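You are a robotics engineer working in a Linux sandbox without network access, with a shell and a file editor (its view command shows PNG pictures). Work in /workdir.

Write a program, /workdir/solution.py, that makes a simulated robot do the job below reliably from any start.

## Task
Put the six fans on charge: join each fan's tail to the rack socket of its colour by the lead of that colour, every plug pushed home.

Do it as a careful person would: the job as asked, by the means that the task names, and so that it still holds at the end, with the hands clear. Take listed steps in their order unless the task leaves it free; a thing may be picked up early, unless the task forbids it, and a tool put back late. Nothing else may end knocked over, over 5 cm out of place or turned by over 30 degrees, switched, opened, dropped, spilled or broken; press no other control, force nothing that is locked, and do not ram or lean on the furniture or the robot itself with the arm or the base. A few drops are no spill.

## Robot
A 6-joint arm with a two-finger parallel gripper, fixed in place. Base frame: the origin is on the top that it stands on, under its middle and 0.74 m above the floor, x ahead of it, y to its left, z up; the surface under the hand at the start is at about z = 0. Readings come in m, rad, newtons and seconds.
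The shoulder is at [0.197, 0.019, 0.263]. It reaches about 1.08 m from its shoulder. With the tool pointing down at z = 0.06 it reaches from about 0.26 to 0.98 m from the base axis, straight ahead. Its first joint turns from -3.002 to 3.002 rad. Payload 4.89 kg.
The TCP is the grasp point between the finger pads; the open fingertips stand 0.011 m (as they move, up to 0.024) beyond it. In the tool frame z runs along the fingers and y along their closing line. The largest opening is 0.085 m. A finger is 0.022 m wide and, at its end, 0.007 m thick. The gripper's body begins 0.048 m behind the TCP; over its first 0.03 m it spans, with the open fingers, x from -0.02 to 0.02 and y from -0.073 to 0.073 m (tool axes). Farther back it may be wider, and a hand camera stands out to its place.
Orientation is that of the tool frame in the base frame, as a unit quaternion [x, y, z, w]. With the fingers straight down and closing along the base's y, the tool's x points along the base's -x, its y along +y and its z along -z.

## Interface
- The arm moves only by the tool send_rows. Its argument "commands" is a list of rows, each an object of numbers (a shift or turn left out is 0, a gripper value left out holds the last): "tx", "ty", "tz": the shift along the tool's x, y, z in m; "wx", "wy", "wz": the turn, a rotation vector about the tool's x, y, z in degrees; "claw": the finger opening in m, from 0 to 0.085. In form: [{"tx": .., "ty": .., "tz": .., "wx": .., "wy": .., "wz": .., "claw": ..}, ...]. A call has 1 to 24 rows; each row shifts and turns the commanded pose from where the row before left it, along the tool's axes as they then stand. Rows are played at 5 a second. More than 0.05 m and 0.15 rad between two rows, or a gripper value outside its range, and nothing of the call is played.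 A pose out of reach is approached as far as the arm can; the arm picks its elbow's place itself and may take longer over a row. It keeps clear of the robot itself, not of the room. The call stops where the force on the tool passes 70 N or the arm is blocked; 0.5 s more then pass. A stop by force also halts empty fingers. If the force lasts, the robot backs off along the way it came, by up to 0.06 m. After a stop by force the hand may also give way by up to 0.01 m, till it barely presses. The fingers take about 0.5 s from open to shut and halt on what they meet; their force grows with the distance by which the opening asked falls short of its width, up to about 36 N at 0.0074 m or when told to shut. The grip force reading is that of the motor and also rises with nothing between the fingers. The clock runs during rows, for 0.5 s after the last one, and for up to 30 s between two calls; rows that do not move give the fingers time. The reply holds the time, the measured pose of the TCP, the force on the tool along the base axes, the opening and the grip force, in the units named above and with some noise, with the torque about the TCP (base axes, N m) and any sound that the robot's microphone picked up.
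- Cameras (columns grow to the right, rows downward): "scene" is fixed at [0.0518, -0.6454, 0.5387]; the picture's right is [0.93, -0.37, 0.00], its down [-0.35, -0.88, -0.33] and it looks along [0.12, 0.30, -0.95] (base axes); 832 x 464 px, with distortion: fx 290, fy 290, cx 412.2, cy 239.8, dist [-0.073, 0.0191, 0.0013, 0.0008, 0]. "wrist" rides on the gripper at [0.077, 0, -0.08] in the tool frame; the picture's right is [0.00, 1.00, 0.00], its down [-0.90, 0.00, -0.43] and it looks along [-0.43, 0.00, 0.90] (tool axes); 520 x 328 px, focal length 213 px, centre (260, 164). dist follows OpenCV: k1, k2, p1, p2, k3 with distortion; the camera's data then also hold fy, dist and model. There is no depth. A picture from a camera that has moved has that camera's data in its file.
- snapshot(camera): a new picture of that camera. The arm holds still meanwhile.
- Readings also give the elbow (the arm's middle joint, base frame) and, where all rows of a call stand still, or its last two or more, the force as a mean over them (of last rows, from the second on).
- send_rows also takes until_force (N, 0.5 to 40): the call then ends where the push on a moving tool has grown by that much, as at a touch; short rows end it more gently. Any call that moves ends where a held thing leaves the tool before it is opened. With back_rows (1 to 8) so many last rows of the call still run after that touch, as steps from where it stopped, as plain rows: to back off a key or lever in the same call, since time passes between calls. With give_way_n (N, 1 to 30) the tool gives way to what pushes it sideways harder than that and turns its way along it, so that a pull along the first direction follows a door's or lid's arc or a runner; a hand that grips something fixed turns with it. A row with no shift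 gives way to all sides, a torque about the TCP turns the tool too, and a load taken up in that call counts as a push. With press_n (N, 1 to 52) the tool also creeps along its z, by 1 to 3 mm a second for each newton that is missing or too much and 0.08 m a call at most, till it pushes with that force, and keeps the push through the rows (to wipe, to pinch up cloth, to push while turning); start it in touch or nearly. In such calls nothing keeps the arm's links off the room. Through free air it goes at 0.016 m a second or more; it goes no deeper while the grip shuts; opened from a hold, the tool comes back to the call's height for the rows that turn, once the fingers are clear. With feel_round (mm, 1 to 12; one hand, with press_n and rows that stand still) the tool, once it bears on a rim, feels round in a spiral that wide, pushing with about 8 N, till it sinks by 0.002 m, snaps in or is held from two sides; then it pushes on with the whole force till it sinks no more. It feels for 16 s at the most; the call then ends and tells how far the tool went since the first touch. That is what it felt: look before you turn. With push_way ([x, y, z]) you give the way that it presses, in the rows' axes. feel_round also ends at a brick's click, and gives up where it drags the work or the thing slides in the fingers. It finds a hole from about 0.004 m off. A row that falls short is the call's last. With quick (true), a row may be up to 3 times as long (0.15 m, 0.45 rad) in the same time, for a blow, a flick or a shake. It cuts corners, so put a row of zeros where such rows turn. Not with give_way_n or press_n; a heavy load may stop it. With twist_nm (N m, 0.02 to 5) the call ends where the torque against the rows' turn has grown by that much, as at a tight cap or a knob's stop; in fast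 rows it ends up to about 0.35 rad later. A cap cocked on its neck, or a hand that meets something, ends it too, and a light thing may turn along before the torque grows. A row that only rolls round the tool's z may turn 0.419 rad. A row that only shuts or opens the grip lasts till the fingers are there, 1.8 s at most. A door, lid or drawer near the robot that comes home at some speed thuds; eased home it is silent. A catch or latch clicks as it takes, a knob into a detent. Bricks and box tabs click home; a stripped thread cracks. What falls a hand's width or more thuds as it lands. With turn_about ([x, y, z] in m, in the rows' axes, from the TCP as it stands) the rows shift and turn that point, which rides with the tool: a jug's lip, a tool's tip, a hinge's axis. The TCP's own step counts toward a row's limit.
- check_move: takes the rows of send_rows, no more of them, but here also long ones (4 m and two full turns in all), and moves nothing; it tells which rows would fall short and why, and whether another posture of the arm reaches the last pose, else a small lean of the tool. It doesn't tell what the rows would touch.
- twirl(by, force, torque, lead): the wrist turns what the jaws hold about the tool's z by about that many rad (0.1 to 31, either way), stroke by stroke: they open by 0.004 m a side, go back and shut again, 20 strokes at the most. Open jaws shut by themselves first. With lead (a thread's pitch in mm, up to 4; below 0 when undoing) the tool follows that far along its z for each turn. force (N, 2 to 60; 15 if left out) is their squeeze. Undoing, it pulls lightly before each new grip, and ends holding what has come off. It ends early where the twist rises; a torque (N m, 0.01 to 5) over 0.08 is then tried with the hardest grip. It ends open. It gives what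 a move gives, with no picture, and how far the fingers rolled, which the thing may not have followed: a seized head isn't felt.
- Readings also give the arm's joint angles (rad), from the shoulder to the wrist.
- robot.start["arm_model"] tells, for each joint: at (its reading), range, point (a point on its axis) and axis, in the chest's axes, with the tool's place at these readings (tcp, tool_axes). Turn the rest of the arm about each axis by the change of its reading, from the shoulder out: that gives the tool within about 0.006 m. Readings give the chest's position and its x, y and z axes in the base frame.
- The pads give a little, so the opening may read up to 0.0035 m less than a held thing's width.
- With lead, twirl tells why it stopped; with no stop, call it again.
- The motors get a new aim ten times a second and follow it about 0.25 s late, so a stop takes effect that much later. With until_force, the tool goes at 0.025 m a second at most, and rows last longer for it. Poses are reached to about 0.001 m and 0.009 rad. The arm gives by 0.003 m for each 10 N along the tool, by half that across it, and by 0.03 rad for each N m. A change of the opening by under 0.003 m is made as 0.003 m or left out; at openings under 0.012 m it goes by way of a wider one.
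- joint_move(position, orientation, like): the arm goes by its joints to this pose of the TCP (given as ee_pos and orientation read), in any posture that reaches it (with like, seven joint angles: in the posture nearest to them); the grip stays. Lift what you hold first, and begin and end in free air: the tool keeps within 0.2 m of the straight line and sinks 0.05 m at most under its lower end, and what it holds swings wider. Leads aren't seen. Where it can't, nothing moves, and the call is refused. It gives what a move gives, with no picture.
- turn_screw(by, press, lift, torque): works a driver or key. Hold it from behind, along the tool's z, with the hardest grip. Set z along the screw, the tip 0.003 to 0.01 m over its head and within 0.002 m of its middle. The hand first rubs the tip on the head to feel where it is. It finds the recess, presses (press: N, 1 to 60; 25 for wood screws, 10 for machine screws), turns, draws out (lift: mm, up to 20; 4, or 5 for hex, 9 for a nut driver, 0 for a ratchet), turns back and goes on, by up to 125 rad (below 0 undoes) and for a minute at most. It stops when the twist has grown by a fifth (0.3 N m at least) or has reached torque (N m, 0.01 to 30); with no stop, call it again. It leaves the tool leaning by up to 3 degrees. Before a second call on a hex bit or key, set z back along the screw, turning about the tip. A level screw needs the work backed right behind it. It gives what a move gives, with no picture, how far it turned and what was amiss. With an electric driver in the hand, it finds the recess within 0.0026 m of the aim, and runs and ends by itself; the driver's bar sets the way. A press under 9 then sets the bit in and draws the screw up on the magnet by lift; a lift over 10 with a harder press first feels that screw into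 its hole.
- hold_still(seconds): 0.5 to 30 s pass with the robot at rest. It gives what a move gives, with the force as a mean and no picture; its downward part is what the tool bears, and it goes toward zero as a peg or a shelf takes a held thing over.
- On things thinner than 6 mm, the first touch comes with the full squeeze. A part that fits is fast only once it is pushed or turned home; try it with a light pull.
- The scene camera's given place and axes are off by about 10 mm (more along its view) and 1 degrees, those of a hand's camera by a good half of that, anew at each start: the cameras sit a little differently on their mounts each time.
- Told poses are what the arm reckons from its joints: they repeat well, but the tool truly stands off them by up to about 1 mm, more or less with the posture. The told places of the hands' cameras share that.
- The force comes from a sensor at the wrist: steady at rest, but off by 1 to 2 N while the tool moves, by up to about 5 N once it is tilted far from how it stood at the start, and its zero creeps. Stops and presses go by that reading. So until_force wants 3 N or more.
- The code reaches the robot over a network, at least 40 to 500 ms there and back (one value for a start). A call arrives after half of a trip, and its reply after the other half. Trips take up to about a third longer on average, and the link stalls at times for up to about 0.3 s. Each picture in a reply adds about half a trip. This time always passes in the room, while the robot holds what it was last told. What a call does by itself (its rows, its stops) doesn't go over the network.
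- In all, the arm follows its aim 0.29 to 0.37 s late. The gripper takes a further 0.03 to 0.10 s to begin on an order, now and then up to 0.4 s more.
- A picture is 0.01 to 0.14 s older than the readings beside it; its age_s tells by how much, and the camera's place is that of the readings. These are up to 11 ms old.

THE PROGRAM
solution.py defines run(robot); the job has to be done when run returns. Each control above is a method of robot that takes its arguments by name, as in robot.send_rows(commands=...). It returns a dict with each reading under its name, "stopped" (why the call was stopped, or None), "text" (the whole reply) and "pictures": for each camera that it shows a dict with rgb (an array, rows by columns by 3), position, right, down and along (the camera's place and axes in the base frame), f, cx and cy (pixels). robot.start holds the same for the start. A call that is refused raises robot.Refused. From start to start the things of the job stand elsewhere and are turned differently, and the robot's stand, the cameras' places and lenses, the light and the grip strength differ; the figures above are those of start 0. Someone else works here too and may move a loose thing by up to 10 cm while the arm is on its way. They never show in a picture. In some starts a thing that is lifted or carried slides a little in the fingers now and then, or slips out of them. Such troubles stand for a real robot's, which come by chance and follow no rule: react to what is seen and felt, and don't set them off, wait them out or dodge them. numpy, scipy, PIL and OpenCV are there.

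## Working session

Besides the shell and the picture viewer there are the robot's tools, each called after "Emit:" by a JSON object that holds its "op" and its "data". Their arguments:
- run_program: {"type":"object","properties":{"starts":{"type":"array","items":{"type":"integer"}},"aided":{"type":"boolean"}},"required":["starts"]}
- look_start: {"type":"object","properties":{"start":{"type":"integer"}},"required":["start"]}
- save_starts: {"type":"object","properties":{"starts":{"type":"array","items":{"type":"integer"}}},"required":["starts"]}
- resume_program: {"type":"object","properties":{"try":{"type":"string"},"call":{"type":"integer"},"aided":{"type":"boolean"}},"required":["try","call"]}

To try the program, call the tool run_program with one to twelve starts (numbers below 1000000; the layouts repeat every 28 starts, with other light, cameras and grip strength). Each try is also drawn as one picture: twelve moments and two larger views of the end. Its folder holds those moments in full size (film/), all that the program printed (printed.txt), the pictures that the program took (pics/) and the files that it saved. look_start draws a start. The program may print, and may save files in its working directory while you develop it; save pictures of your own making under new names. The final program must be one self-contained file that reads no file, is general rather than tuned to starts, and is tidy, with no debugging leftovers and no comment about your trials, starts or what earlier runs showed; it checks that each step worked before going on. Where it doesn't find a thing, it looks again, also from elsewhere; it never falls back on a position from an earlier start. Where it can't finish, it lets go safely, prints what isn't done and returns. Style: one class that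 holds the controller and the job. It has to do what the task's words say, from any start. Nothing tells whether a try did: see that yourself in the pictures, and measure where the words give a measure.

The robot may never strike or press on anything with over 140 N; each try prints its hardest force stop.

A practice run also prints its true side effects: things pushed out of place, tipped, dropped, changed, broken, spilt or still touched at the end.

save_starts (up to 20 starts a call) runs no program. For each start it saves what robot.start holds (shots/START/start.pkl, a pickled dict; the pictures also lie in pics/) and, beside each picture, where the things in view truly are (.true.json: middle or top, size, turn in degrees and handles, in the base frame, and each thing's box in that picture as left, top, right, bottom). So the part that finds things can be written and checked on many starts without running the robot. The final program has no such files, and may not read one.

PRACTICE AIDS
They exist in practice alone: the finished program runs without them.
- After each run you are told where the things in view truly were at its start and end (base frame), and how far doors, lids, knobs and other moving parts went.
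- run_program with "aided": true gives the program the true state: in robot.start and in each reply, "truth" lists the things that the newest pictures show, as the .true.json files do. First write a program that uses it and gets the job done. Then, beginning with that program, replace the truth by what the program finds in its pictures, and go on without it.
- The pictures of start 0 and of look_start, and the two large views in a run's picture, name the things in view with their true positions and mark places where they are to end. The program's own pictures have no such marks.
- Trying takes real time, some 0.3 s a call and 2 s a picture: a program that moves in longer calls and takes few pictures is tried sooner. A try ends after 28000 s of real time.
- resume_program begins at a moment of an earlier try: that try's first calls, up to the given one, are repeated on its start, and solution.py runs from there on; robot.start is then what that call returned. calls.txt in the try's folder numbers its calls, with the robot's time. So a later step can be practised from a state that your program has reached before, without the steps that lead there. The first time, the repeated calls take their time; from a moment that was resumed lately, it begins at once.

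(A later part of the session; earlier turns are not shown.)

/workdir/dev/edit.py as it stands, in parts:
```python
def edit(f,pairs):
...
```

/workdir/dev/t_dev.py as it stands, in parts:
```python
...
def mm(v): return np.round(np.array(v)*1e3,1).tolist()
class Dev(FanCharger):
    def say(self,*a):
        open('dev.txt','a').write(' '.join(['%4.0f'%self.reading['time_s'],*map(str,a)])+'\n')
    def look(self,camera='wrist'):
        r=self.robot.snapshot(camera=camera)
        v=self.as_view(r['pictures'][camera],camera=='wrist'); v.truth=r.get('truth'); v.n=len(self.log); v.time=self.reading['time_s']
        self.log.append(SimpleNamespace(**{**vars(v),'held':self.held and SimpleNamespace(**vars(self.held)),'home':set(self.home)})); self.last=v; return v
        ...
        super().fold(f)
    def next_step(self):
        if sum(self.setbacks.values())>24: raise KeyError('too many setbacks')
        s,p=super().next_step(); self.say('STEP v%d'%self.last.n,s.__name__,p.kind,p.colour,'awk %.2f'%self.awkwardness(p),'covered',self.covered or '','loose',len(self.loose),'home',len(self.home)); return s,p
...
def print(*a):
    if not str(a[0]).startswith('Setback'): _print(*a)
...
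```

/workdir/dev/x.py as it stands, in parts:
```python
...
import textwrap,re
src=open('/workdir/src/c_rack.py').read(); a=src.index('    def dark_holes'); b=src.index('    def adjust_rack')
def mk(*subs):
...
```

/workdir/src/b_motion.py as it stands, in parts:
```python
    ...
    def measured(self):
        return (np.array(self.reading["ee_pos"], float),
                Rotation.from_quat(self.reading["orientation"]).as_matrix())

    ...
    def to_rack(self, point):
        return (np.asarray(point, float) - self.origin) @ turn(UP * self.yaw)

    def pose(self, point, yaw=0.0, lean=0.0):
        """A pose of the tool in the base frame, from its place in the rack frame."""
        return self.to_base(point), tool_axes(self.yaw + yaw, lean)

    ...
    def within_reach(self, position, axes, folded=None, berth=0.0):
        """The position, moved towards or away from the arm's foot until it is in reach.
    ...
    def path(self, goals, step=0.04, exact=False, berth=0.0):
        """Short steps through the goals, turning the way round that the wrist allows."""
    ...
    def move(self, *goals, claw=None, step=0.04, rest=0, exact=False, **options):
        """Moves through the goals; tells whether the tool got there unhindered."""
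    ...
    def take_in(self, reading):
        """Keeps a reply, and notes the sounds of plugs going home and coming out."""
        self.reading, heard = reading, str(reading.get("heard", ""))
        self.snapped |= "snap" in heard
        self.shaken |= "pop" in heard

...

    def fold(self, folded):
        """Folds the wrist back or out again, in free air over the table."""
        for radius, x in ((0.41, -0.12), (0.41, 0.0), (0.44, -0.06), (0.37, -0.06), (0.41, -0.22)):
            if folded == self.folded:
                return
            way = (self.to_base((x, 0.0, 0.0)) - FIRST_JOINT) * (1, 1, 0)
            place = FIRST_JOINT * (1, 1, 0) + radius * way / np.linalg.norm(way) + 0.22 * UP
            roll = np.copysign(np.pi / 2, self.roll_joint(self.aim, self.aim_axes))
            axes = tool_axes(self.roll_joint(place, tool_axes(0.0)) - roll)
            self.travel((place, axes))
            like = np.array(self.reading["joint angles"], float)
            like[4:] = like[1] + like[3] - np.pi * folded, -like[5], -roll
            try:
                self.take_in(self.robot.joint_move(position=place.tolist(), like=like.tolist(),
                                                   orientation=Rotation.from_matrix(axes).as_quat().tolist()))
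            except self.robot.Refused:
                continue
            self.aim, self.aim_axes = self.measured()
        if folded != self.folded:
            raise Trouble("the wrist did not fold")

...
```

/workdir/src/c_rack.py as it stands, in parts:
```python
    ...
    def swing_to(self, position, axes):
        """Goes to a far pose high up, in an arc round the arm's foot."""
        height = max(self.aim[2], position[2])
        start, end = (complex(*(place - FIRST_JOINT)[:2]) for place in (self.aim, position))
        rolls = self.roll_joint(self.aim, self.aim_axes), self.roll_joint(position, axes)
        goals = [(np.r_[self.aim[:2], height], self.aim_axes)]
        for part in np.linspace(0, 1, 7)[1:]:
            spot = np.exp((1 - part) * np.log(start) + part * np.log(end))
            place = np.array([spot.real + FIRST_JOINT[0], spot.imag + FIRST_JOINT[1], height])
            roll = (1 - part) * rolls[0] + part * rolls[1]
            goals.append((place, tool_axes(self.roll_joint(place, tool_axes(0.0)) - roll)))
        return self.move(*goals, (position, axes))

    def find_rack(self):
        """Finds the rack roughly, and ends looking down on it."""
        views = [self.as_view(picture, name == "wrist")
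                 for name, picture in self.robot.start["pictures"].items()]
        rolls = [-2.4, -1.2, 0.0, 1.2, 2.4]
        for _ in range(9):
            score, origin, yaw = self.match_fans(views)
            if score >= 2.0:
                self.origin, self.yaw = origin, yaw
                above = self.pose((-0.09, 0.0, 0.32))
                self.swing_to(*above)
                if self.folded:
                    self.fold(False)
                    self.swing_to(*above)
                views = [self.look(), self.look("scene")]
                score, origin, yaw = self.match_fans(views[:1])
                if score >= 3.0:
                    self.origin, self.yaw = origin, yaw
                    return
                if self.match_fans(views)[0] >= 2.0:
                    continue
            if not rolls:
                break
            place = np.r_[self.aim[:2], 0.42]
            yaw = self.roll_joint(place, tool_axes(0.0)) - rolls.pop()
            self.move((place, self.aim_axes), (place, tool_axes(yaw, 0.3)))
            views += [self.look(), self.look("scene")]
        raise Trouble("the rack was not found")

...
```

View /workdir/dev/a.png

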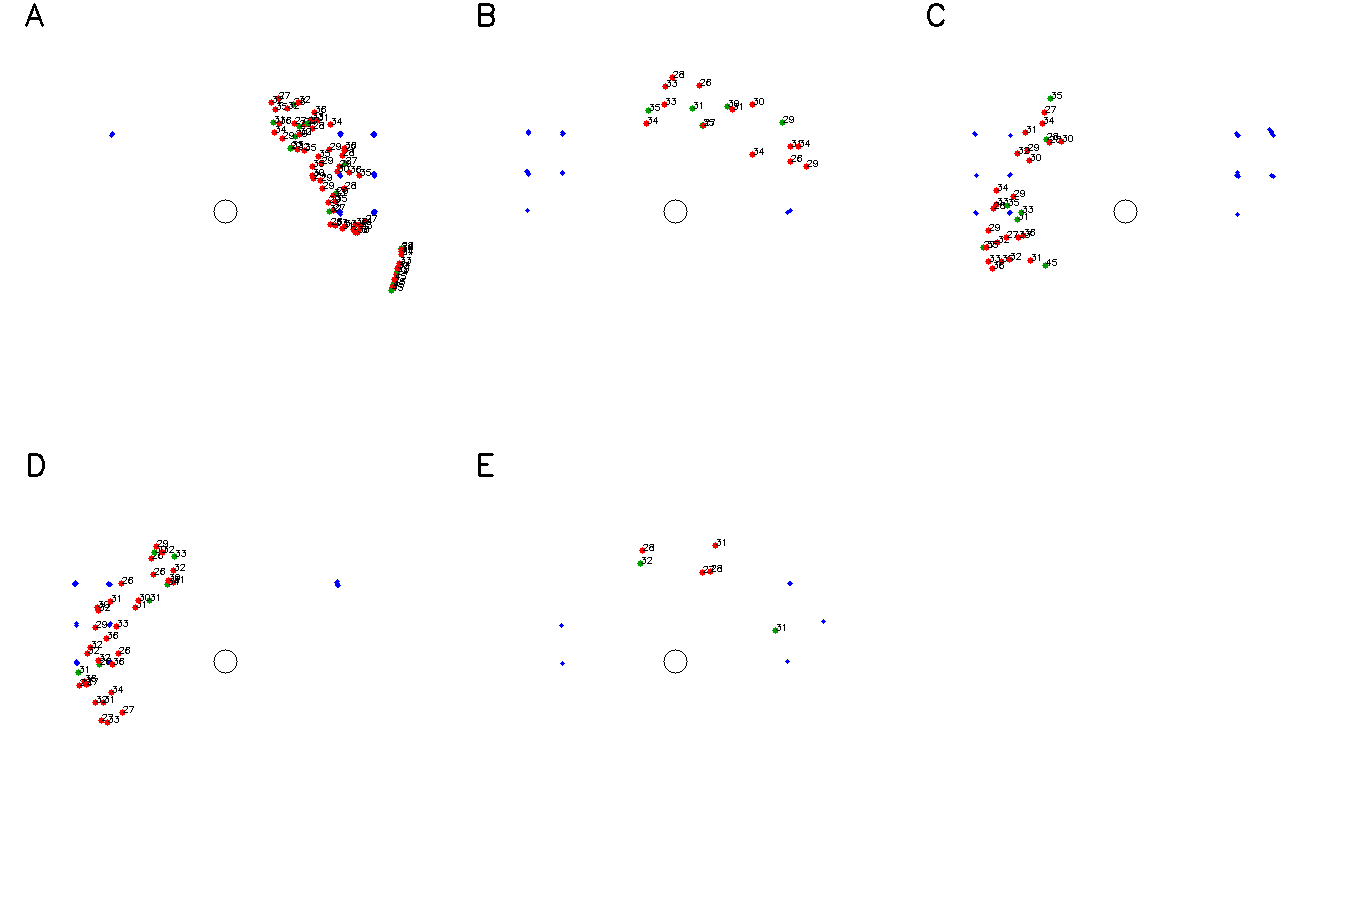

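```bash
cd /workdir; cat > /tmp/e.py <<'EOF'
import sys; sys.path.insert(0,'/workdir/dev')
from edit import edit
edit('src/b_motion.py',[
(("            try:\n                self.take_in(self.robot.joint_move","        if folded != self.folded:\n            raise"),
"            self.move_joints(place, axes, like)\n"),
("    def fold(self, folded):",
'''    def move_joints(self, position, axes, like):
        """Goes to a pose by the joints, in the posture nearest to these angles; False if that fails."""
        try:
            self.take_in(self.robot.joint_move(position=position.tolist(), like=list(map(float, like)),
                                               orientation=Rotation.from_matrix(axes).as_quat().tolist()))
        except self.robot.Refused:
            return False
        self.aim, self.aim_axes = self.measured()
        return np.linalg.norm(self.aim - position) < 0.01

    def fold(self, folded):'''),
])
edit('src/c_rack.py',[
('''"""Goes to a far pose high up, in an arc round the arm's foot."""''','''"""Goes to a far pose high up: in an arc round the arm's foot or, if that is barred, by the joints."""'''),
('''        return self.move(*goals, (position, axes))
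''','''        return (self.move(*goals, (position, axes))
                or self.move_joints(self.within_reach(position, axes), axes, self.reading["joint angles"]))

    def hover(self):
        """Gets the hand high over the front of the rack, with the wrist out; tells whether it could."""
        for place in ((-0.09, 0.0, 0.32), (-0.03, -0.04, 0.28), (-0.12, 0.04, 0.25)):
            arrived = self.swing_to(*self.pose(place))
            if self.folded:
                self.fold(False)
                arrived = self.swing_to(*self.pose(place))
            if arrived:
                return True
        return False
'''),
(("                above = self.pose((-0.09, 0.0, 0.32))","                views = [self.look(), self.look(\"scene\")]\n                score"),"                arrived = self.hover()\n"),
("                if score >= 3.0:","                if arrived and score >= 3.0:"),
])
edit('dev/t_dev.py',[("    def next_step(self):","""    def move_joints(self,p,a,like):
        ok=super().move_joints(p,a,like); self.say('JOINTS',ok,mm(self.to_rack(p)),self.reading['joint angles']); return ok
    def next_step(self):""")])
EOF
python3 /tmp/e.py && bash dev/build.sh dev/t_dev.py; python3 - <<'EOF'
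import pickle,glob,numpy as np
cls={}
for k,v in dict(A=(0,1,3,4,6,9,10,14,15,16,22,24,25),B=(2,13,26),C=(5,7,8,23,27),D=(11,17,18,19,20,21),E=(12,)).items():
    for i in v: cls[i]=k
ran={int(d.split('start')[-1]) for d in glob.glob('runs/*start*')}
R={}
for f in sorted(glob.glob('shots/*/start.pkl')):
    s=pickle.load(open(f,'rb')); n=int(f.split('/')[1]); R.setdefault(cls[n%28],[]).append((s['joint angles'][0],n,np.round(s['ee_pos'],2).tolist(),'*' if n in ran else ''))
for k,v in sorted(R.items()):
    v.sort(); print(k,len(v))
    for r in (v[:32] if k=='A' else v[:3])+v[-3:]: print('  ',*r)
EOF
```

```text
A 78
   -2.183 3118 [-0.28, -0.72, 0.45] *
   -2.169 3030 [-0.27, -0.73, 0.45] *
   -2.169 3048 [-0.27, -0.73, 0.45] 
   -2.168 3105 [-0.27, -0.73, 0.45] 
   -2.15 3053 [-0.26, -0.73, 0.45] *
   -2.126 3096 [-0.24, -0.74, 0.45] 
   -2.094 3000 [-0.22, -0.75, 0.24] 
   -2.075 3083 [-0.2, -0.75, 0.29] *
   -2.063 3114 [-0.19, -0.75, 0.32] 
   -2.063 3136 [-0.19, -0.75, 0.33] 
   -2.054 16 [-0.18, -0.75, 0.35] 
   -2.054 24 [-0.18, -0.75, 0.34] 
   -2.032 3112 [-0.17, -0.76, 0.34] 
   -1.993 3055 [0.0, -0.46, 0.27] 
   -1.983 3021 [-0.13, -0.77, 0.27] 
   -1.983 3056 [-0.13, -0.77, 0.35] 
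   -1.979 3052 [-0.0, -0.48, 0.33] 
   -1.977 3133 [-0.01, -0.51, 0.31] 
   -1.967 3117 [-0.11, -0.77, 0.34] 
   -1.965 3020 [-0.03, -0.57, 0.36] 
   -1.958 9 [-0.03, -0.58, 0.36] 
   -1.957 3102 [-0.11, -0.77, 0.24] 
   -1.955 3130 [-0.0, -0.52, 0.34] 
   -1.95 1 [-0.1, -0.77, 0.28] *
   -1.948 3024 [-0.02, -0.56, 0.27] 
   -1.925 3124 [-0.02, -0.59, 0.36] 
   -1.908 3089 [0.0, -0.57, 0.37] 
   -1.894 3038 [0.0, -0.59, 0.34] 
   -1.876 3108 [0.06, -0.46, 0.32] *
   -1.866 3077 [0.01, -0.61, 0.28] 
   -1.852 3084 [0.06, -0.47, 0.28] 
   -1.784 3123 [0.1, -0.45, 0.29] 
   -0.737 10 [0.5, -0.22, 0.35] 
   -0.698 3018 [0.55, -0.23, 0.28] 
   -0.67 3033 [0.53, -0.2, 0.32] 
B 18
   -1.47 3138 [0.25, -0.57, 0.29] 
   -1.408 3026 [0.28, -0.5, 0.26] 
   -1.312 3106 [0.34, -0.54, 0.35] 
   -0.171 3093 [0.6, 0.04, 0.33] 
   -0.04 3022 [0.5, 0.12, 0.35] *
   -0.024 3134 [0.44, 0.12, 0.35] 
C 30
   0.351 7 [0.55, 0.32, 0.36] *
   0.408 3131 [0.36, 0.28, 0.3] 
   0.443 3115 [0.49, 0.35, 0.27] 
   1.761 3031 [-0.16, 0.41, 0.32] 
   1.763 3088 [-0.19, 0.58, 0.36] 
   1.84 3087 [-0.17, 0.35, 0.45] *
D 36
   0.182 3044 [0.51, 0.22, 0.34] *
   0.215 3127 [0.46, 0.22, 0.33] 
   0.241 3013 [0.4, 0.22, 0.32] 
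   1.766 3042 [-0.17, 0.44, 0.28] 
   1.792 3073 [-0.2, 0.54, 0.27] 
   1.82 3125 [-0.21, 0.51, 0.34] 
E 6
   -1.576 12 [0.19, -0.44, 0.31] *
   -0.705 3008 [0.45, -0.16, 0.29] 
   -0.639 3036 [0.45, -0.12, 0.28] 
   -0.592 3120 [0.56, -0.18, 0.32] 
   0.014 3064 [0.54, 0.14, 0.28] 
   0.037 3092 [0.49, 0.15, 0.33] *
```

Emit:
{"op": "run_program", "data": {"starts": [3030,3083,3000,3136,3056,3020,3055,3125,3088,3031,3138,3064], "aided": true}}

```text
start 3030: the program ran to its end; ended at 518 s after 379 calls; force stops 0; side effects: none; picture: runs/051_start3030/film.png
truly, at the start (base frame, m): white lead middle [0.125, -0.417, 0.002]; small white plug middle [0.189, -0.369, 0.004], turned -66.0 degrees; large white plug middle [0.201, -0.414, 0.005], turned -69.0 degrees; pink lead middle [0.176, -0.247, 0.002]; small pink plug middle [0.246, -0.211, 0.004], turned -82.0 degrees; large pink plug middle [0.253, -0.264, 0.005], turned -82.0 degrees; green lead middle [0.187, -0.566, 0.002]; small green plug middle [0.266, -0.565, 0.004], turned -108.0 degrees; large green plug middle [0.249, -0.615, 0.005], turned -108.0 degrees; blue lead middle [0.174, -0.483, 0.002]; small blue plug middle [0.252, -0.467, 0.004], turned -95.0 degrees; large blue plug middle [0.244, -0.518, 0.005], turned -98.0 degrees; yellow lead middle [0.13, -0.844, 0.002]; small yellow plug middle [0.196, -0.8, 0.004], turned -76.0 degrees; large yellow plug middle [0.208, -0.852, 0.005], turned -76.0 degrees; purple lead middle [0.1, -0.627, 0.002]
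truly, at the end (base frame, m): white lead middle [0.223, -0.281, 0.027]; small white plug middle [0.295, -0.259, 0.06], turned -90.0 degrees; large white plug middle [0.294, -0.312, 0.026], turned -90.0 degrees; pink lead middle [0.222, -0.391, 0.029]; small pink plug middle [0.294, -0.369, 0.06], turned -90.0 degrees; large pink plug middle [0.293, -0.422, 0.026], turned -90.0 degrees; green lead middle [0.222, -0.501, 0.03]; small green plug middle [0.294, -0.479, 0.06], turned -90.0 degrees; large green plug middle [0.293, -0.532, 0.026], turned -90.0 degrees; blue lead middle [0.222, -0.612, 0.028]; small blue plug middle [0.294, -0.589, 0.06], turned -90.0 degrees; large blue plug middle [0.293, -0.642, 0.027], turned -90.0 degrees; yellow lead middle [0.221, -0.721, 0.03]; small yellow plug middle [0.293, -0.699, 0.061], turned -90.0 degrees; large yellow plug middle [0.292, -0.752, 0.027], turned -90.0 degrees; purple lead middle [0.221, -0.831, 0.029]
All six fans are on charge.
home 12 pictures 73 sim 518 real 915 cpu 46

start 3083: the program ran to its end; ended at 535 s after 365 calls; force stops 0; side effects: none; picture: runs/051_start3083/film.png
truly, at the start (base frame, m): white lead middle [0.158, -0.422, 0.002]; small white plug middle [0.205, -0.358, 0.004], turned -55.0 degrees; large white plug middle [0.235, -0.402, 0.005], turned -55.0 degrees; pink lead middle [0.182, -0.238, 0.002]; small pink plug middle [0.251, -0.199, 0.004], turned -80.0 degrees; large pink plug middle [0.26, -0.251, 0.005], turned -80.0 degrees; green lead middle [0.117, -0.52, 0.002]; small green plug middle [0.193, -0.498, 0.004], turned -93.0 degrees; large green plug middle [0.189, -0.551, 0.005], turned -92.0 degrees; blue lead middle [0.192, -0.584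, 0.007]; small blue plug middle [0.265, -0.559, 0.004], turned -89.0 degrees; large blue plug middle [0.265, -0.612, 0.005], turned -89.0 degrees; yellow lead middle [0.186, -0.808, 0.002]; small yellow plug middle [0.263, -0.789, 0.004], turned -95.0 degrees; large yellow plug middle [0.257, -0.842, 0.005], turned -95.0 degrees; purple lead middle [0.169, -0.709, 0.002]
truly, at the end (base frame, m): white lead middle [0.234, -0.297, 0.026]; small white plug middle [0.305, -0.275, 0.06], turned -91.0 degrees; large white plug middle [0.305, -0.328, 0.027], turned -90.0 degrees; pink lead middle [0.234, -0.408, 0.028]; small pink plug middle [0.305, -0.386, 0.06], turned -90.0 degrees; large pink plug middle [0.305, -0.438, 0.026], turned -90.0 degrees; green lead middle [0.233, -0.518, 0.03]; small green plug middle [0.305, -0.496, 0.06], turned -90.0 degrees; large green plug middle [0.305, -0.548, 0.026], turned -90.0 degrees; blue lead middle [0.232, -0.627, 0.034]; small blue plug middle [0.305, -0.606, 0.06], turned -90.0 degrees; large blue plug middle [0.304, -0.659, 0.027], turned -90.0 degrees; yellow lead middle [0.233, -0.738, 0.029]; small yellow plug middle [0.305, -0.716, 0.06], turned -90.0 degrees; large yellow plug middle [0.304, -0.769, 0.026], turned -90.0 degrees; purple lead middle [0.233, -0.848, 0.029]
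All six fans are on charge.
home 12 pictures 72 sim 535 real 925 cpu 45

start 3000: the program ran to its end; ended at 525 s after 386 calls; force stops 0; side effects: none; picture: runs/051_start3000/film.png
truly, at the start (base frame, m): white lead middle [0.131, -0.368, 0.002]; small white plug middle [0.208, -0.348, 0.004], turned -94.0 degrees; large white plug middle [0.203, -0.401, 0.005], turned -94.0 degrees; pink lead middle [0.133, -0.264, 0.002]; small pink plug middle [0.208, -0.24, 0.004], turned -91.0 degrees; large pink plug middle [0.206, -0.293, 0.005], turned -91.0 degrees; green lead middle [0.165, -0.612, 0.002]; small green plug middle [0.242, -0.596, 0.004], turned -95.0 degrees; large green plug middle [0.235, -0.647, 0.005], turned -96.0 degrees; blue lead middle [0.14, -0.542, 0.002]; small blue plug middle [0.19, -0.48, 0.004], turned -58.0 degrees; large blue plug middle [0.217, -0.526, 0.005], turned -59.0 degrees; yellow lead middle [0.143, -0.846, 0.002]; small yellow plug middle [0.216, -0.813, 0.004], turned -85.0 degrees; large yellow plug middle [0.22, -0.866, 0.005], turned -85.0 degrees; purple lead middle [0.169, -0.745, 0.002]
truly, at the end (base frame, m): white lead middle [0.219, -0.255, 0.028]; small white plug middle [0.291, -0.233, 0.06], turned -90.0 degrees; large white plug middle [0.29, -0.287, 0.026], turned -90.0 degrees; pink lead middle [0.218, -0.366, 0.029]; small pink plug middle [0.29, -0.343, 0.06], turned -90.0 degrees; large pink plug middle [0.289, -0.396, 0.026], turned -90.0 degrees; green lead middle [0.217, -0.475, 0.028]; small green plug middle [0.289, -0.453, 0.06], turned -90.0 degrees; large green plug middle [0.288, -0.506, 0.026], turned -90.0 degrees; blue lead middle [0.216, -0.586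, 0.03]; small blue plug middle [0.288, -0.563, 0.06], turned -90.0 degrees; large blue plug middle [0.287, -0.616, 0.026], turned -90.0 degrees; yellow lead middle [0.216, -0.695, 0.028]; small yellow plug middle [0.288, -0.673, 0.06], turned -90.0 degrees; large yellow plug middle [0.286, -0.727, 0.026], turned -90.0 degrees; purple lead middle [0.214, -0.806, 0.029]
All six fans are on charge.
home 12 pictures 74 sim 525 real 904 cpu 46

start 3136: the program ran to its end; ended at 570 s after 382 calls; force stops 0; side effects: none; picture: runs/051_start3136/film.png
truly, at the start (base frame, m): white lead middle [0.19, -0.413, 0.002]; small white plug middle [0.26, -0.376, 0.004], turned -81.0 degrees; large white plug middle [0.268, -0.428, 0.005], turned -81.0 degrees; pink lead middle [0.153, -0.26, 0.002]; small pink plug middle [0.228, -0.234, 0.004], turned -90.0 degrees; large pink plug middle [0.227, -0.287, 0.005], turned -90.0 degrees; green lead middle [0.174, -0.566, 0.002]; small green plug middle [0.253, -0.561, 0.004], turned -105.0 degrees; large green plug middle [0.239, -0.612, 0.005], turned -105.0 degrees; blue lead middle [0.185, -0.498, 0.002]; small blue plug middle [0.257, -0.467, 0.004], turned -86.0 degrees; large blue plug middle [0.261, -0.52, 0.005], turned -86.0 degrees; yellow lead middle [0.158, -0.871, 0.002]; small yellow plug middle [0.231, -0.841, 0.004], turned -86.0 degrees; large yellow plug middle [0.234, -0.894, 0.005], turned -86.0 degrees; purple lead middle [0.122, -0.734, 0.002]
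truly, at the end (base frame, m): white lead middle [0.226, -0.253, 0.027]; small white plug middle [0.298, -0.23, 0.06], turned -89.0 degrees; large white plug middle [0.297, -0.283, 0.027], turned -89.0 degrees; pink lead middle [0.227, -0.364, 0.029]; small pink plug middle [0.299, -0.34, 0.06], turned -89.0 degrees; large pink plug middle [0.299, -0.393, 0.026], turned -89.0 degrees; green lead middle [0.229, -0.473, 0.028]; small green plug middle [0.3, -0.45, 0.06], turned -89.0 degrees; large green plug middle [0.3, -0.503, 0.027], turned -89.0 degrees; blue lead middle [0.23, -0.584, 0.029]; small blue plug middle [0.301, -0.56, 0.06], turned -89.0 degrees; large blue plug middle [0.301, -0.613, 0.026], turned -89.0 degrees; yellow lead middle [0.231, -0.693, 0.029]; small yellow plug middle [0.303, -0.67, 0.061], turned -89.0 degrees; large yellow plug middle [0.302, -0.723, 0.027], turned -89.0 degrees; purple lead middle [0.232, -0.804, 0.03]
All six fans are on charge.
home 12 pictures 73 sim 570 real 980 cpu 45

start 3056: the program ran to its end; ended at 664 s after 378 calls; force stops 0; side effects: none; picture: runs/051_start3056/film.png
truly, at the start (base frame, m): white lead middle [0.131, -0.368, 0.002]; small white plug middle [0.208, -0.348, 0.004], turned -94.0 degrees; large white plug middle [0.203, -0.401, 0.005], turned -94.0 degrees; pink lead middle [0.133, -0.264, 0.002]; small pink plug middle [0.208, -0.24, 0.004], turned -91.0 degrees; large pink plug middle [0.206, -0.293, 0.005], turned -91.0 degrees; green lead middle [0.165, -0.612, 0.002]; small green plug middle [0.242, -0.596, 0.004], turned -95.0 degrees; large green plug middle [0.235, -0.647, 0.005], turned -96.0 degrees; blue lead middle [0.14, -0.542, 0.002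]; small blue plug middle [0.19, -0.48, 0.004], turned -58.0 degrees; large blue plug middle [0.217, -0.526, 0.005], turned -59.0 degrees; yellow lead middle [0.143, -0.846, 0.002]; small yellow plug middle [0.216, -0.813, 0.004], turned -85.0 degrees; large yellow plug middle [0.22, -0.866, 0.005], turned -85.0 degrees; purple lead middle [0.169, -0.745, 0.002]
truly, at the end (base frame, m): white lead middle [0.219, -0.255, 0.027]; small white plug middle [0.291, -0.233, 0.06], turned -90.0 degrees; large white plug middle [0.29, -0.287, 0.026], turned -90.0 degrees; pink lead middle [0.218, -0.366, 0.029]; small pink plug middle [0.29, -0.343, 0.06], turned -90.0 degrees; large pink plug middle [0.289, -0.396, 0.026], turned -90.0 degrees; green lead middle [0.218, -0.475, 0.027]; small green plug middle [0.289, -0.453, 0.06], turned -90.0 degrees; large green plug middle [0.288, -0.507, 0.027], turned -90.0 degrees; blue lead middle [0.216, -0.586, 0.029]; small blue plug middle [0.288, -0.563, 0.06], turned -90.0 degrees; large blue plug middle [0.287, -0.616, 0.026], turned -90.0 degrees; yellow lead middle [0.215, -0.696, 0.029]; small yellow plug middle [0.288, -0.673, 0.061], turned -91.0 degrees; large yellow plug middle [0.286, -0.727, 0.027], turned -90.0 degrees; purple lead middle [0.214, -0.805, 0.029]
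All six fans are on charge.
home 12 pictures 73 sim 664 real 1080 cpu 44

start 3020: the program ran to its end; ended at 649 s after 373 calls; force stops 0; side effects: none; picture: runs/051_start3020/film.png
truly, at the start (base frame, m): white lead middle [0.144, -0.415, 0.002]; small white plug middle [0.212, -0.373, 0.004], turned -77.0 degrees; large white plug middle [0.223, -0.424, 0.005], turned -77.0 degrees; pink lead middle [0.158, -0.302, 0.002]; small pink plug middle [0.231, -0.271, 0.004], turned -86.0 degrees; large pink plug middle [0.234, -0.324, 0.005], turned -86.0 degrees; green lead middle [0.181, -0.585, 0.002]; small green plug middle [0.26, -0.574, 0.004], turned -101.0 degrees; large green plug middle [0.248, -0.626, 0.005], turned -101.0 degrees; blue lead middle [0.139, -0.527, 0.002]; small blue plug middle [0.198, -0.475, 0.004], turned -66.0 degrees; large blue plug middle [0.218, -0.524, 0.005], turned -69.0 degrees; yellow lead middle [0.184, -0.835, 0.002]; small yellow plug middle [0.247, -0.786, 0.004], turned -71.0 degrees; large yellow plug middle [0.263, -0.836, 0.005], turned -71.0 degrees; purple lead middle [0.122, -0.719, 0.002]
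truly, at the end (base frame, m): white lead middle [0.222, -0.272, 0.026]; small white plug middle [0.293, -0.248, 0.06], turned -90.0 degrees; large white plug middle [0.293, -0.302, 0.027], turned -88.0 degrees; pink lead middle [0.224, -0.383, 0.028]; small pink plug middle [0.295, -0.359, 0.06], turned -89.0 degrees; large pink plug middle [0.296, -0.412, 0.026], turned -89.0 degrees; green lead middle [0.226, -0.493, 0.028]; small green plug middle [0.298, -0.469, 0.06], turned -89.0 degrees; large green plug middle [0.298, -0.522, 0.027], turned -88.0 degrees; blue lead middle [0.228, -0.603, 0.03]; small blue plug middle [0.3, -0.579, 0.06], turned -89.0 degrees; large blue plug middle [0.3, -0.632, 0.026], turned -89.0 degrees; yellow lead middle [0.231, -0.713, 0.029]; small yellow plug middle [0.302, -0.689, 0.061], turned -89.0 degrees; large yellow plug middle [0.302, -0.742, 0.027], turned -89.0 degrees; purple lead middle [0.233, -0.823, 0.029]
All six fans are on charge.
home 12 pictures 73 sim 648 real 1098 cpu 46

start 3055: the program ran to its end; ended at 585 s after 372 calls; force stops 0; side effects: none; picture: runs/051_start3055/film.png
truly, at the start (base frame, m): white lead middle [0.158, -0.422, 0.002]; small white plug middle [0.205, -0.358, 0.004], turned -55.0 degrees; large white plug middle [0.235, -0.402, 0.005], turned -55.0 degrees; pink lead middle [0.182, -0.238, 0.002]; small pink plug middle [0.251, -0.199, 0.004], turned -80.0 degrees; large pink plug middle [0.26, -0.251, 0.005], turned -80.0 degrees; green lead middle [0.116, -0.52, 0.002]; small green plug middle [0.192, -0.498, 0.004], turned -93.0 degrees; large green plug middle [0.189, -0.551, 0.005], turned -93.0 degrees; blue lead middle [0.191, -0.584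, 0.007]; small blue plug middle [0.265, -0.559, 0.004], turned -89.0 degrees; large blue plug middle [0.265, -0.612, 0.005], turned -89.0 degrees; yellow lead middle [0.185, -0.808, 0.002]; small yellow plug middle [0.263, -0.789, 0.004], turned -95.0 degrees; large yellow plug middle [0.257, -0.842, 0.005], turned -95.0 degrees; purple lead middle [0.169, -0.71, 0.002]
truly, at the end (base frame, m): white lead middle [0.234, -0.298, 0.026]; small white plug middle [0.305, -0.275, 0.06], turned -91.0 degrees; large white plug middle [0.305, -0.329, 0.026], turned -90.0 degrees; pink lead middle [0.233, -0.408, 0.028]; small pink plug middle [0.305, -0.386, 0.06], turned -90.0 degrees; large pink plug middle [0.305, -0.439, 0.026], turned -90.0 degrees; green lead middle [0.233, -0.518, 0.029]; small green plug middle [0.305, -0.496, 0.06], turned -90.0 degrees; large green plug middle [0.304, -0.549, 0.026], turned -90.0 degrees; blue lead middle [0.233, -0.627, 0.031]; small blue plug middle [0.305, -0.606, 0.06], turned -90.0 degrees; large blue plug middle [0.304, -0.659, 0.027], turned -90.0 degrees; yellow lead middle [0.233, -0.738, 0.029]; small yellow plug middle [0.305, -0.716, 0.06], turned -90.0 degrees; large yellow plug middle [0.304, -0.769, 0.027], turned -90.0 degrees; purple lead middle [0.233, -0.848, 0.029]
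All six fans are on charge.
home 12 pictures 73 sim 585 real 1004 cpu 46

start 3125: the program ran to its end; ended at 618 s after 401 calls; force stops 0; side effects: none; picture: runs/051_start3125/film.png
truly, at the start (base frame, m): white lead middle [0.196, 0.381, 0.002]; small white plug middle [0.125, 0.415, 0.004], turned 45.0 degrees; large white plug middle [0.163, 0.452, 0.005], turned 45.0 degrees; pink lead middle [0.06, 0.291, 0.002]; small pink plug middle [0.001, 0.344, 0.004], turned 29.0 degrees; large pink plug middle [0.048, 0.369, 0.005], turned 29.0 degrees; green lead middle [0.321, 0.494, 0.003]; small green plug middle [0.264, 0.534, 0.005], turned 29.0 degrees; large green plug middle [0.3, 0.578, 0.005], turned 25.0 degrees; blue lead middle [0.258, 0.47, 0.002]; small blue plug middle [0.179, 0.488, 0.004], turned 57.0 degrees; large blue plug middle [0.211, 0.532, 0.005], turned 58.0 degrees; yellow lead middle [0.494, 0.675, 0.002]; small yellow plug middle [0.417, 0.697, 0.004], turned 55.0 degrees; large yellow plug middle [0.448, 0.74, 0.005], turned 55.0 degrees; purple lead middle [0.394, 0.613, 0.002]
truly, at the end (base frame, m): white lead middle [0.03, 0.355, 0.028]; small white plug middle [-0.036, 0.391, 0.06], turned 44.0 degrees; large white plug middle [0.003, 0.427, 0.027], turned 44.0 degrees; pink lead middle [0.11, 0.43, 0.029]; small pink plug middle [0.044, 0.467, 0.06], turned 42.0 degrees; large pink plug middle [0.083, 0.503, 0.026], turned 44.0 degrees; green lead middle [0.19, 0.506, 0.029]; small green plug middle [0.124, 0.543, 0.06], turned 44.0 degrees; large green plug middle [0.163, 0.579, 0.027], turned 44.0 degrees; blue lead middle [0.27, 0.582, 0.03]; small blue plug middle [0.204, 0.619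, 0.06], turned 43.0 degrees; large blue plug middle [0.243, 0.655, 0.026], turned 44.0 degrees; yellow lead middle [0.35, 0.658, 0.029]; small yellow plug middle [0.284, 0.695, 0.06], turned 43.0 degrees; large yellow plug middle [0.323, 0.731, 0.027], turned 44.0 degrees; purple lead middle [0.43, 0.733, 0.031]
All six fans are on charge.
home 12 pictures 79 sim 618 real 1041 cpu 49

start 3088: the program ran to its end; ended at 524 s after 381 calls; force stops 0; side effects: none; picture: runs/051_start3088/film.png
truly, at the start (base frame, m): white lead middle [0.273, 0.346, 0.002]; small white plug middle [0.195, 0.355, 0.004], turned 64.0 degrees; large white plug middle [0.217, 0.403, 0.005], turned 64.0 degrees; pink lead middle [0.311, 0.283, 0.003]; small pink plug middle [0.234, 0.259, 0.004], turned 91.0 degrees; large pink plug middle [0.239, 0.312, 0.005], turned 88.0 degrees; green lead middle [0.255, 0.637, 0.002]; small green plug middle [0.193, 0.588, 0.004], turned 109.0 degrees; large green plug middle [0.176, 0.638, 0.005], turned 109.0 degrees; blue lead middle [0.23, 0.461, 0.002]; small blue plug middle [0.152, 0.473, 0.004], turned 62.0 degrees; large blue plug middle [0.177, 0.519, 0.005], turned 62.0 degrees; yellow lead middle [0.305, 0.799, 0.002]; small yellow plug middle [0.225, 0.796, 0.004], turned 73.0 degrees; large yellow plug middle [0.241, 0.846, 0.005], turned 73.0 degrees; purple lead middle [0.262, 0.708, 0.002]
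truly, at the end (base frame, m): white lead middle [0.192, 0.264, 0.028]; small white plug middle [0.12, 0.241, 0.06], turned 91.0 degrees; large white plug middle [0.121, 0.294, 0.027], turned 91.0 degrees; pink lead middle [0.191, 0.374, 0.03]; small pink plug middle [0.119, 0.351, 0.06], turned 91.0 degrees; large pink plug middle [0.119, 0.404, 0.027], turned 91.0 degrees; green lead middle [0.19, 0.484, 0.028]; small green plug middle [0.118, 0.461, 0.06], turned 91.0 degrees; large green plug middle [0.119, 0.514, 0.027], turned 91.0 degrees; blue lead middle [0.189, 0.594, 0.029]; small blue plug middle [0.117, 0.571, 0.06], turned 91.0 degrees; large blue plug middle [0.117, 0.624, 0.026], turned 91.0 degrees; yellow lead middle [0.188, 0.704, 0.029]; small yellow plug middle [0.116, 0.681, 0.061], turned 91.0 degrees; large yellow plug middle [0.117, 0.734, 0.027], turned 91.0 degrees; purple lead middle [0.187, 0.814, 0.029]
All six fans are on charge.
home 12 pictures 73 sim 524 real 926 cpu 46

start 3031: the program ran to its end; ended at 704 s after 443 calls; force stops 0; side effects: none; picture: runs/051_start3031/film.png
truly, at the start (base frame, m): white lead middle [0.223, 0.364, 0.002]; small white plug middle [0.149, 0.336, 0.004], turned 92.0 degrees; large white plug middle [0.148, 0.389, 0.005], turned 92.0 degrees; pink lead middle [0.31, 0.318, 0.002]; small pink plug middle [0.25, 0.266, 0.004], turned 112.0 degrees; large pink plug middle [0.231, 0.316, 0.005], turned 112.0 degrees; green lead middle [0.224, 0.603, 0.006]; small green plug middle [0.149, 0.576, 0.004], turned 81.0 degrees; large green plug middle [0.158, 0.628, 0.005], turned 81.0 degrees; blue lead middle [0.252, 0.469, 0.002]; small blue plug middle [0.173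, 0.459, 0.004], turned 78.0 degrees; large blue plug middle [0.185, 0.511, 0.005], turned 78.0 degrees; yellow lead middle [0.24, 0.813, 0.002]; small yellow plug middle [0.161, 0.809, 0.004], turned 75.0 degrees; large yellow plug middle [0.176, 0.859, 0.005], turned 75.0 degrees; purple lead middle [0.291, 0.654, 0.003]
truly, at the end (base frame, m): white lead middle [0.167, 0.212, 0.027]; small white plug middle [0.096, 0.191, 0.06], turned 89.0 degrees; large white plug middle [0.097, 0.244, 0.027], turned 89.0 degrees; pink lead middle [0.17, 0.322, 0.028]; small pink plug middle [0.098, 0.301, 0.06], turned 89.0 degrees; large pink plug middle [0.099, 0.354, 0.027], turned 89.0 degrees; green lead middle [0.17, 0.444, 0.033]; small green plug middle [0.1, 0.411, 0.06], turned 89.0 degrees; large green plug middle [0.102, 0.464, 0.026], turned 89.0 degrees; blue lead middle [0.174, 0.542, 0.028]; small blue plug middle [0.102, 0.52, 0.06], turned 89.0 degrees; large blue plug middle [0.104, 0.574, 0.027], turned 89.0 degrees; yellow lead middle [0.176, 0.652, 0.029]; small yellow plug middle [0.104, 0.631, 0.06], turned 89.0 degrees; large yellow plug middle [0.106, 0.684, 0.027], turned 89.0 degrees; purple lead middle [0.179, 0.762, 0.029]
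All six fans are on charge.
home 12 pictures 77 sim 704 real 1189 cpu 54

start 3138: the program ran to its end; ended at 589 s after 416 calls; force stops 0; side effects: none; picture: runs/051_start3138/film.png
truly, at the start (base frame, m): white lead middle [0.697, -0.15, 0.004]; small white plug middle [0.749, -0.21, 0.004], turned -157.0 degrees; large white plug middle [0.701, -0.228, 0.005], turned -156.0 degrees; pink lead middle [0.856, -0.169, 0.002]; small pink plug middle [0.889, -0.241, 0.004], turned -174.0 degrees; large pink plug middle [0.836, -0.245, 0.005], turned -174.0 degrees; green lead middle [0.505, -0.128, 0.002]; small green plug middle [0.551, -0.192, 0.004], turned -163.0 degrees; large green plug middle [0.5, -0.207, 0.005], turned -163.0 degrees; blue lead middle [0.643, -0.18, 0.002]; small blue plug middle [0.648, -0.259, 0.004], turned 165.0 degrees; large blue plug middle [0.598, -0.244, 0.005], turned 164.0 degrees; yellow lead middle [0.267, -0.122, 0.002]; small yellow plug middle [0.311, -0.188, 0.004], turned -166.0 degrees; large yellow plug middle [0.259, -0.201, 0.005], turned -166.0 degrees; purple lead middle [0.414, -0.113, 0.002]
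truly, at the end (base frame, m): white lead middle [0.811, -0.223, 0.029]; small white plug middle [0.833, -0.295, 0.06], turned 179.0 degrees; large white plug middle [0.78, -0.294, 0.026], turned 180.0 degrees; pink lead middle [0.701, -0.223, 0.027]; small pink plug middle [0.723, -0.294, 0.06], turned 179.0 degrees; large pink plug middle [0.67, -0.293, 0.027], turned 179.0 degrees; green lead middle [0.591, -0.221, 0.03]; small green plug middle [0.612, -0.293, 0.06], turned 179.0 degrees; large green plug middle [0.56, -0.292, 0.026], turned 179.0 degrees; blue lead middle [0.48, -0.22, 0.028]; small blue plug middle [0.503, -0.292, 0.06], turned 179.0 degrees; large blue plug middle [0.449, -0.291, 0.027], turned -180.0 degrees; yellow lead middle [0.373, -0.221, 0.024]; small yellow plug middle [0.393, -0.291, 0.06], turned 178.0 degrees; large yellow plug middle [0.339, -0.29, 0.026], turned 180.0 degrees; purple lead middle [0.261, -0.219, 0.024]
All six fans are on charge.
home 12 pictures 80 sim 589 real 1038 cpu 51

start 3064: the program ran to its end; ended at 608 s after 378 calls; force stops 0; side effects: none; picture: runs/051_start3064/film.png
truly, at the start (base frame, m): white lead middle [0.353, -0.158, 0.002]; small white plug middle [0.402, -0.096, 0.004], turned -57.0 degrees; large white plug middle [0.431, -0.141, 0.005], turned -57.0 degrees; pink lead middle [0.291, -0.021, 0.002]; small pink plug middle [0.342, 0.04, 0.004], turned -59.0 degrees; large pink plug middle [0.369, -0.005, 0.005], turned -58.0 degrees; green lead middle [0.546, -0.289, 0.002]; small green plug middle [0.601, -0.232, 0.004], turned -63.0 degrees; large green plug middle [0.624, -0.28, 0.005], turned -63.0 degrees; blue lead middle [0.476, -0.227,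 0.002]; small blue plug middle [0.51, -0.156, 0.004], turned -45.0 degrees; large blue plug middle [0.547, -0.194, 0.005], turned -45.0 degrees; yellow lead middle [0.705, -0.439, 0.002]; small yellow plug middle [0.738, -0.366, 0.004], turned -43.0 degrees; large yellow plug middle [0.776, -0.403, 0.005], turned -43.0 degrees; purple lead middle [0.576, -0.406, 0.002]
truly, at the end (base frame, m): white lead middle [0.35, -0.035, 0.027]; small white plug middle [0.385, 0.031, 0.06], turned -45.0 degrees; large white plug middle [0.422, -0.007, 0.027], turned -45.0 degrees; pink lead middle [0.428, -0.113, 0.028]; small pink plug middle [0.463, -0.047, 0.06], turned -45.0 degrees; large pink plug middle [0.5, -0.085, 0.026], turned -45.0 degrees; green lead middle [0.506, -0.191, 0.027]; small green plug middle [0.541, -0.125, 0.06], turned -45.0 degrees; large green plug middle [0.578, -0.163, 0.027], turned -45.0 degrees; blue lead middle [0.584, -0.269, 0.028]; small blue plug middle [0.619, -0.203, 0.06], turned -45.0 degrees; large blue plug middle [0.656, -0.241, 0.026], turned -45.0 degrees; yellow lead middle [0.661, -0.347, 0.029]; small yellow plug middle [0.696, -0.28, 0.061], turned -45.0 degrees; large yellow plug middle [0.733, -0.319, 0.027], turned -45.0 degrees; purple lead middle [0.739, -0.425, 0.028]
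All six fans are on charge.
home 12 pictures 73 sim 608 real 1003 cpu 47
```

```bash
cd /workdir; python3 dev/s.py 051 2>&1 | grep -v "   insp" | cut -c1-170; grep -h JOINTS runs/051*/dev.txt | cut -c1-120; python3 dev/s.py 049_start3087 049_start3044 049_start3065 049_start3108 049_start3040 049_start3139 | grep -v "   insp" | cut -c1-170; cp -r src dev/src_051
```

```text
== 051_start3000 home 12 pictures 74 sim 525 real 904 cpu 46 | aside 3 folds 2 impass 6 lag 0

   3   SHORT [-90.0, 0.0, 320.0] [-520.2, -145.3, 257.5] [-520.2, -145.3, 257.3] None [-2.094, 0.773, 0.0, 0.972, 1.747, 1.573, -2.096]
 131 STEP v23 connect large white awk 0.00 covered  loose 10
 164  JIGGLE white large 7.2
 167  jiggled True 10.0
== 051_start3020 home 12 pictures 73 sim 648 real 1098 cpu 46 | aside 3 folds 0 impass 0 lag 0
 167 STEP v23 connect large white awk 0.00 covered  loose 10
 208  JIGGLE white large 8.3
 212  jiggled True 9.5
== 051_start3030 home 12 pictures 73 sim 518 real 915 cpu 46 | aside 3 folds 0 impass 8 lag 2

   3   SHORT [-90.0, 0.0, 320.0] [-542.0, -137.5, 451.0] [-542.3, -137.4, 451.1] None [-2.161, 0.831, 0.0, 0.365, 1.196, 1.571, -2.162]
== 051_start3031 home 12 pictures 77 sim 704 real 1189 cpu 54 | aside 4 folds 4 impass 33 lag 1
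== 051_start3055 home 12 pictures 73 sim 585 real 1004 cpu 46 | aside 3 folds 0 impass 0 lag 0
 300 STEP v38 connect small green awk 0.00 covered  loose 8 
 317  JIGGLE green small 3.5
 321  jiggled True 6.4
 477 STEP v58 connect small yellow awk 0.00 covered  loose 4
 494  JIGGLE yellow small 3.7
 498  jiggled True 6.8
== 051_start3056 home 12 pictures 73 sim 664 real 1080 cpu 44 | aside 3 folds 2 impass 0 lag 1
 166 STEP v23 connect large white awk 0.00 covered  loose 10
 206  JIGGLE white large 8.0
 210  jiggled True 10.0
 547 STEP v58 connect small purple awk 0.80 covered  loose 4 home 9
== 051_start3064 home 12 pictures 73 sim 608 real 1003 cpu 47 | aside 3 folds 2 impass 0 lag 0
== 051_start3083 home 12 pictures 72 sim 535 real 925 cpu 45 | aside 2 folds 0 impass 5 lag 0

   4   SHORT [-90.0, 0.0, 320.0] [-447.1, -72.1, 296.3] [-447.1, -72.1, 296.3] None [-2.075, 0.756, 0.0, 0.902, 1.658, 1.571, -2.077]
 184 STEP v26 connect small white awk 0.00 covered  loose 10
 200  JIGGLE white small 2.6
 204  jiggled True 7.0
 252 STEP v35 connect large blue awk 0.00 covered  loose 8 h
 279  ends v38 [-2.5 -4.7] TRUE [-58.8, -55.8, 22.7] 0 88
 302  JIGGLE blue large 6.3
 306  jiggled True 8.1
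== 051_start3088 home 12 pictures 73 sim 524 real 926 cpu 46 | aside 3 folds 4 impass 2 lag 0
== 051_start3125 home 12 pictures 79 sim 618 real 1041 cpu 49 | aside 3 folds 0 impass 5 lag 0
 150 STEP v23 connect large white awk 0.00 covered  loose 10
 182  ends v26 [-3.2 -3.2] TRUE [-57.5, 273.6, 24.1] 0 91
 456 STEP v58 connect large purple awk 0.00 covered  loose 4
 482  ends v61 [-1.9 -2.1] TRUE [-58.2, -276.0, 24.1] 0 91
== 051_start3136 home 12 pictures 73 sim 570 real 980 cpu 45 | aside 3 folds 2 impass 5 lag 1

   4   SHORT [-90.0, 0.0, 320.0] [-502.8, -198.5, 331.1] [-502.9, -198.4, 330.9] None [-2.054, 0.735, 0.0, 0.848, 1.585, 1.571, -2.056]
== 051_start3138 home 12 pictures 80 sim 589 real 1038 cpu 51 | aside 4 folds 0 impass 0 lag 1
 402 STEP v55 lay_aside small yellow awk 0.00 covered  loose
 428   heard None [-1.6, -1.3, 6.5] [-149.0, -110.0, 24.3]
 470 STEP v62 connect small yellow awk 0.00 covered  loose 4
 471  seen v63 [-76.5, -106.2, 4.7] 15 flat roll -4 cost 0.08 TRUE [-77.2, -106.0, 7.5] 18 81
 480  ends v65 [-0.6 -1.9] TRUE [-72.1, -111.9, 62.5] 2 81
 489  seen v66 [-66.5, -109.9, 4.5] 8 flat roll -8 cost 0.08 TRUE [-67.1, -109.9, 7.5] 10 79
 503  JIGGLE yellow small 4.8
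 509  jiggled True 7.5
 519 STEP v70 connect large purple awk 0.00 covered  loose 2
 549  JIGGLE purple large 6.0
 552  jiggled True 9.8
   6 JOINTS True [-90.0, 0.0, 320.0] [-1.538, 0.307, 0.0, 1.539, 1.847, 1.573, -1.539]
 178 JOINTS True [-155.9, 159.3, 219.3] [-1.691, 0.36, 0.0, 1.744, -1.038, -1.569, 1.567]
 206 JOINTS True [-155.9, 159.3, 219.3] [-1.691, -0.08, 0.0, 2.258, 2.178, 1.571, -1.578]
   6 JOINTS True [-90.0, 0.0, 320.0] [-1.578, 0.253, 0.0, 1.609, 1.866, 1.571, -1.58]
 152 JOINTS True [-87.1, 123.2, 219.7] [0.958, 0.358, 0.0, 1.744, -1.038, -1.573, 1.567]
 224 JOINTS True [-87.1, 123.2, 219.7] [0.96, -0.08, 0.0, 2.262, 2.185, 1.573, -1.574]
 246 JOINTS True [-87.1, 123.2, 219.7] [0.958, 0.361, 0.0, 1.742, -1.04, -1.573, 1.571]
 314 JOINTS True [-87.1, 123.2, 219.7] [0.956, -0.077, 0.0, 2.258, 2.178, 1.569, -1.574]
 224 JOINTS True [-155.9, 159.5, 219.4] [-1.691, 0.361, 0.0, 1.742, -1.04, -1.569, 1.567]
 259 JOINTS True [-155.9, 159.5, 219.4] [-1.691, -0.082, 0.0, 2.264, 2.185, 1.567, -1.578]
 204 JOINTS True [-157.9, 139.2, 219.8] [-0.855, 0.358, 0.0, 1.747, -1.037, -1.566, 1.569]
 237 JOINTS True [-157.9, 139.2, 219.8] [-0.852, -0.08, 0.0, 2.264, 2.187, 1.569, -1.574]
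   6 JOINTS True [-90.0, 0.0, 320.0] [-1.655, 0.342, 0.0, 1.491, 1.831, 1.571, -1.792]
  82 JOINTS True [-67.9, 175.1, 219.5] [0.956, 0.358, 0.0, 1.745, -1.037, -1.567, 1.566]
 137 JOINTS True [-67.9, 175.1, 219.5] [0.956, -0.079, 0.0, 2.258, 2.178, 1.571, -1.574]
 155 JOINTS True [-67.9, 175.1, 219.5] [0.958, 0.36, 0.0, 1.742, -1.04, -1.569, 1.571]
 212 JOINTS True [-67.9, 175.1, 219.5] [0.956, -0.079, 0.0, 2.26, 2.18, 1.567, -1.573]
   6 JOINTS True [-90.0, 0.0, 320.0] [-1.504, 0.208, 0.0, 1.667, 1.874, 1.573, -1.506]
 191 JOINTS True [-156.8, 161.4, 219.5] [-1.669, 0.36, 0.0, 1.742, -1.04, -1.571, 1.571]
 223 JOINTS True [-156.8, 161.4, 219.5] [-1.667, -0.079, 0.0, 2.26, 2.182, 1.571, -1.573]
== 049_start3087 home 12 pictures 73 sim 681 real 822 cpu 40 | aside 3 folds 5 impass 38 lag 0

  12   SHORT [-63.9, 235.0, 320.0] [-64.3, 235.4, 424.2] [-64.2, 235.2, 424.3] None [0.902, -0.089, 0.0, 1.714, 4.76, -1.573, 0.972]
  17   SHORT [-100.6, 114.7, 220.0] [-64.2, 235.2, 424.3] [-64.2, 235.2, 424.3] None [0.902, -0.089, 0.0, 1.712, 4.76, -1.573, 0.972]
 376 STEP v39 connect large green awk 1.20 covered {'green', 'purple'} loose 8 home 4
 418 STEP v42 connect small green awk 1.20 covered {'green', 'purple'} loose 8 home 5
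 595 STEP v63 connect large yellow awk 0.00 covered  loose 2
 631  JIGGLE yellow large 5.9
 638  jiggled True 10.2
== 049_start3044 home 12 pictures 88 sim 626 real 813 cpu 46 | aside 3 folds 2 impass 4 lag 2
 259 STEP v43 connect large blue awk 0.00 covered  loose 5 h
 282  ends v46 [-1.3 -1.5] TRUE [-58.9, -54.7, 25.5] 0 92
 437 STEP v67 untangle small yellow awk 0.13 covered {'green'} loose 1 home 8
 471 STEP v69 connect large yellow awk 1.20 covered {'green', 'yellow'} loose 2 home 8
 476  seen v70 [-166.3, -154.0, 6.1] 18 flat roll -1 cost 0.11 TRUE [-166.1, -153.9, 7.5] 17 74
 500  JIGGLE yellow large 2.0
 518  jiggled False 5.3
 523  PRESS yellow large
 534  pressed True
 534 STEP v72 connect small yellow awk 1.20 covered {'green', 'yellow'} loose 2 home 9
 560 STEP v77 connect large green awk 1.00 covered  loose 2 home 10
== 049_start3065 home 12 pictures 89 sim 768 real 980 cpu 47 | aside 3 folds 2 impass 0 lag 0
  84 STEP v15 connect large blue awk 0.00 covered {'purple'}
 114  ends v18 [-1.4 -1.1] TRUE [-59.1, -55.7, 25.9] 0 94
 609 STEP v70 connect large yellow awk 1.00 covered  loose 2 home 10
 614  seen v71 [-175.4, -28.9, 10.7] 34 edge roll 75 cost 0.40 TRUE [-190.0, -45.6, 5.9] 10 86
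 619 SETBACK a finger came down on something
 630 STEP v73 connect large yellow awk 1.70 covered  loose 2 home 10
 635  seen v74 [-190.4, -42.7, 6.2] 13 flat roll 23 cost 0.31 TRUE [-189.9, -44.6, 4.9] 10 87
 670 STEP v76 connect small yellow awk 0.00 covered  loose 2
 675 SETBACK the small yellow plug is out of reach
 686 STEP v80 redo large yellow awk 11.70 covered  loose 1 home 11
 686  PULL yellow large
 696   heard pop [0.4, 0.3, 0.2] [-44.3, -165.5, 44.7]
 723 STEP v82 connect small yellow awk 1.00 covered  loose 1 home 11
 745  JIGGLE yellow small 3.7
 749  jiggled True 6.4
== 049_start3108 home 12 pictures 82 sim 698 real 837 cpu 42 | aside 3 folds 2 impass 0 lag 0
 159 STEP v23 connect large white awk 0.00 covered  loose 10
 191  ends v26 [-1.9 -1.5] TRUE [-59.7, 275.0, 25.4] 0 88
 218  JIGGLE white large 5.2
 222  jiggled True 8.9
 228 STEP v29 connect small white awk 0.00 covered  loose 10
 250  HOLE white small [1.6, 0.4, 0.0]
 318 STEP v38 connect large blue awk 0.00 covered  loose 8 h
 347  ends v41 [-1.5 -1.7] TRUE [-58.5, -55.0, 25.4] 0 90
 368  ends v44 [-1. -2.] TRUE [-58.5, -55.0, 26.4] 0 87
== 049_start3040 home 12 pictures 73 sim 633 real 784 cpu 38 | aside 3 folds 2 impass 1 lag 1
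 470 STEP v55 connect large purple awk 0.00 covered  loose 4
 504  JIGGLE purple large 8.4
 517  jiggled True 10.7
 523 STEP v58 connect small purple awk 1.00 covered  loose 4 home 9
== 049_start3139 home 12 pictures 79 sim 580 real 742 cpu 40 | aside 3 folds 0 impass 0 lag 0
 180 STEP v26 connect small white awk 0.00 covered {'blue'} 
 191  ends v29 [0.3 4.6] TRUE [-73.1, 328.5, 59.9] 0 90
 210  HOLE white small [0.0, 0.0, 0.0]
 210  ends v32 [0.3 4.8] TRUE [-74.1, 328.4, 59.9] 0 90
```

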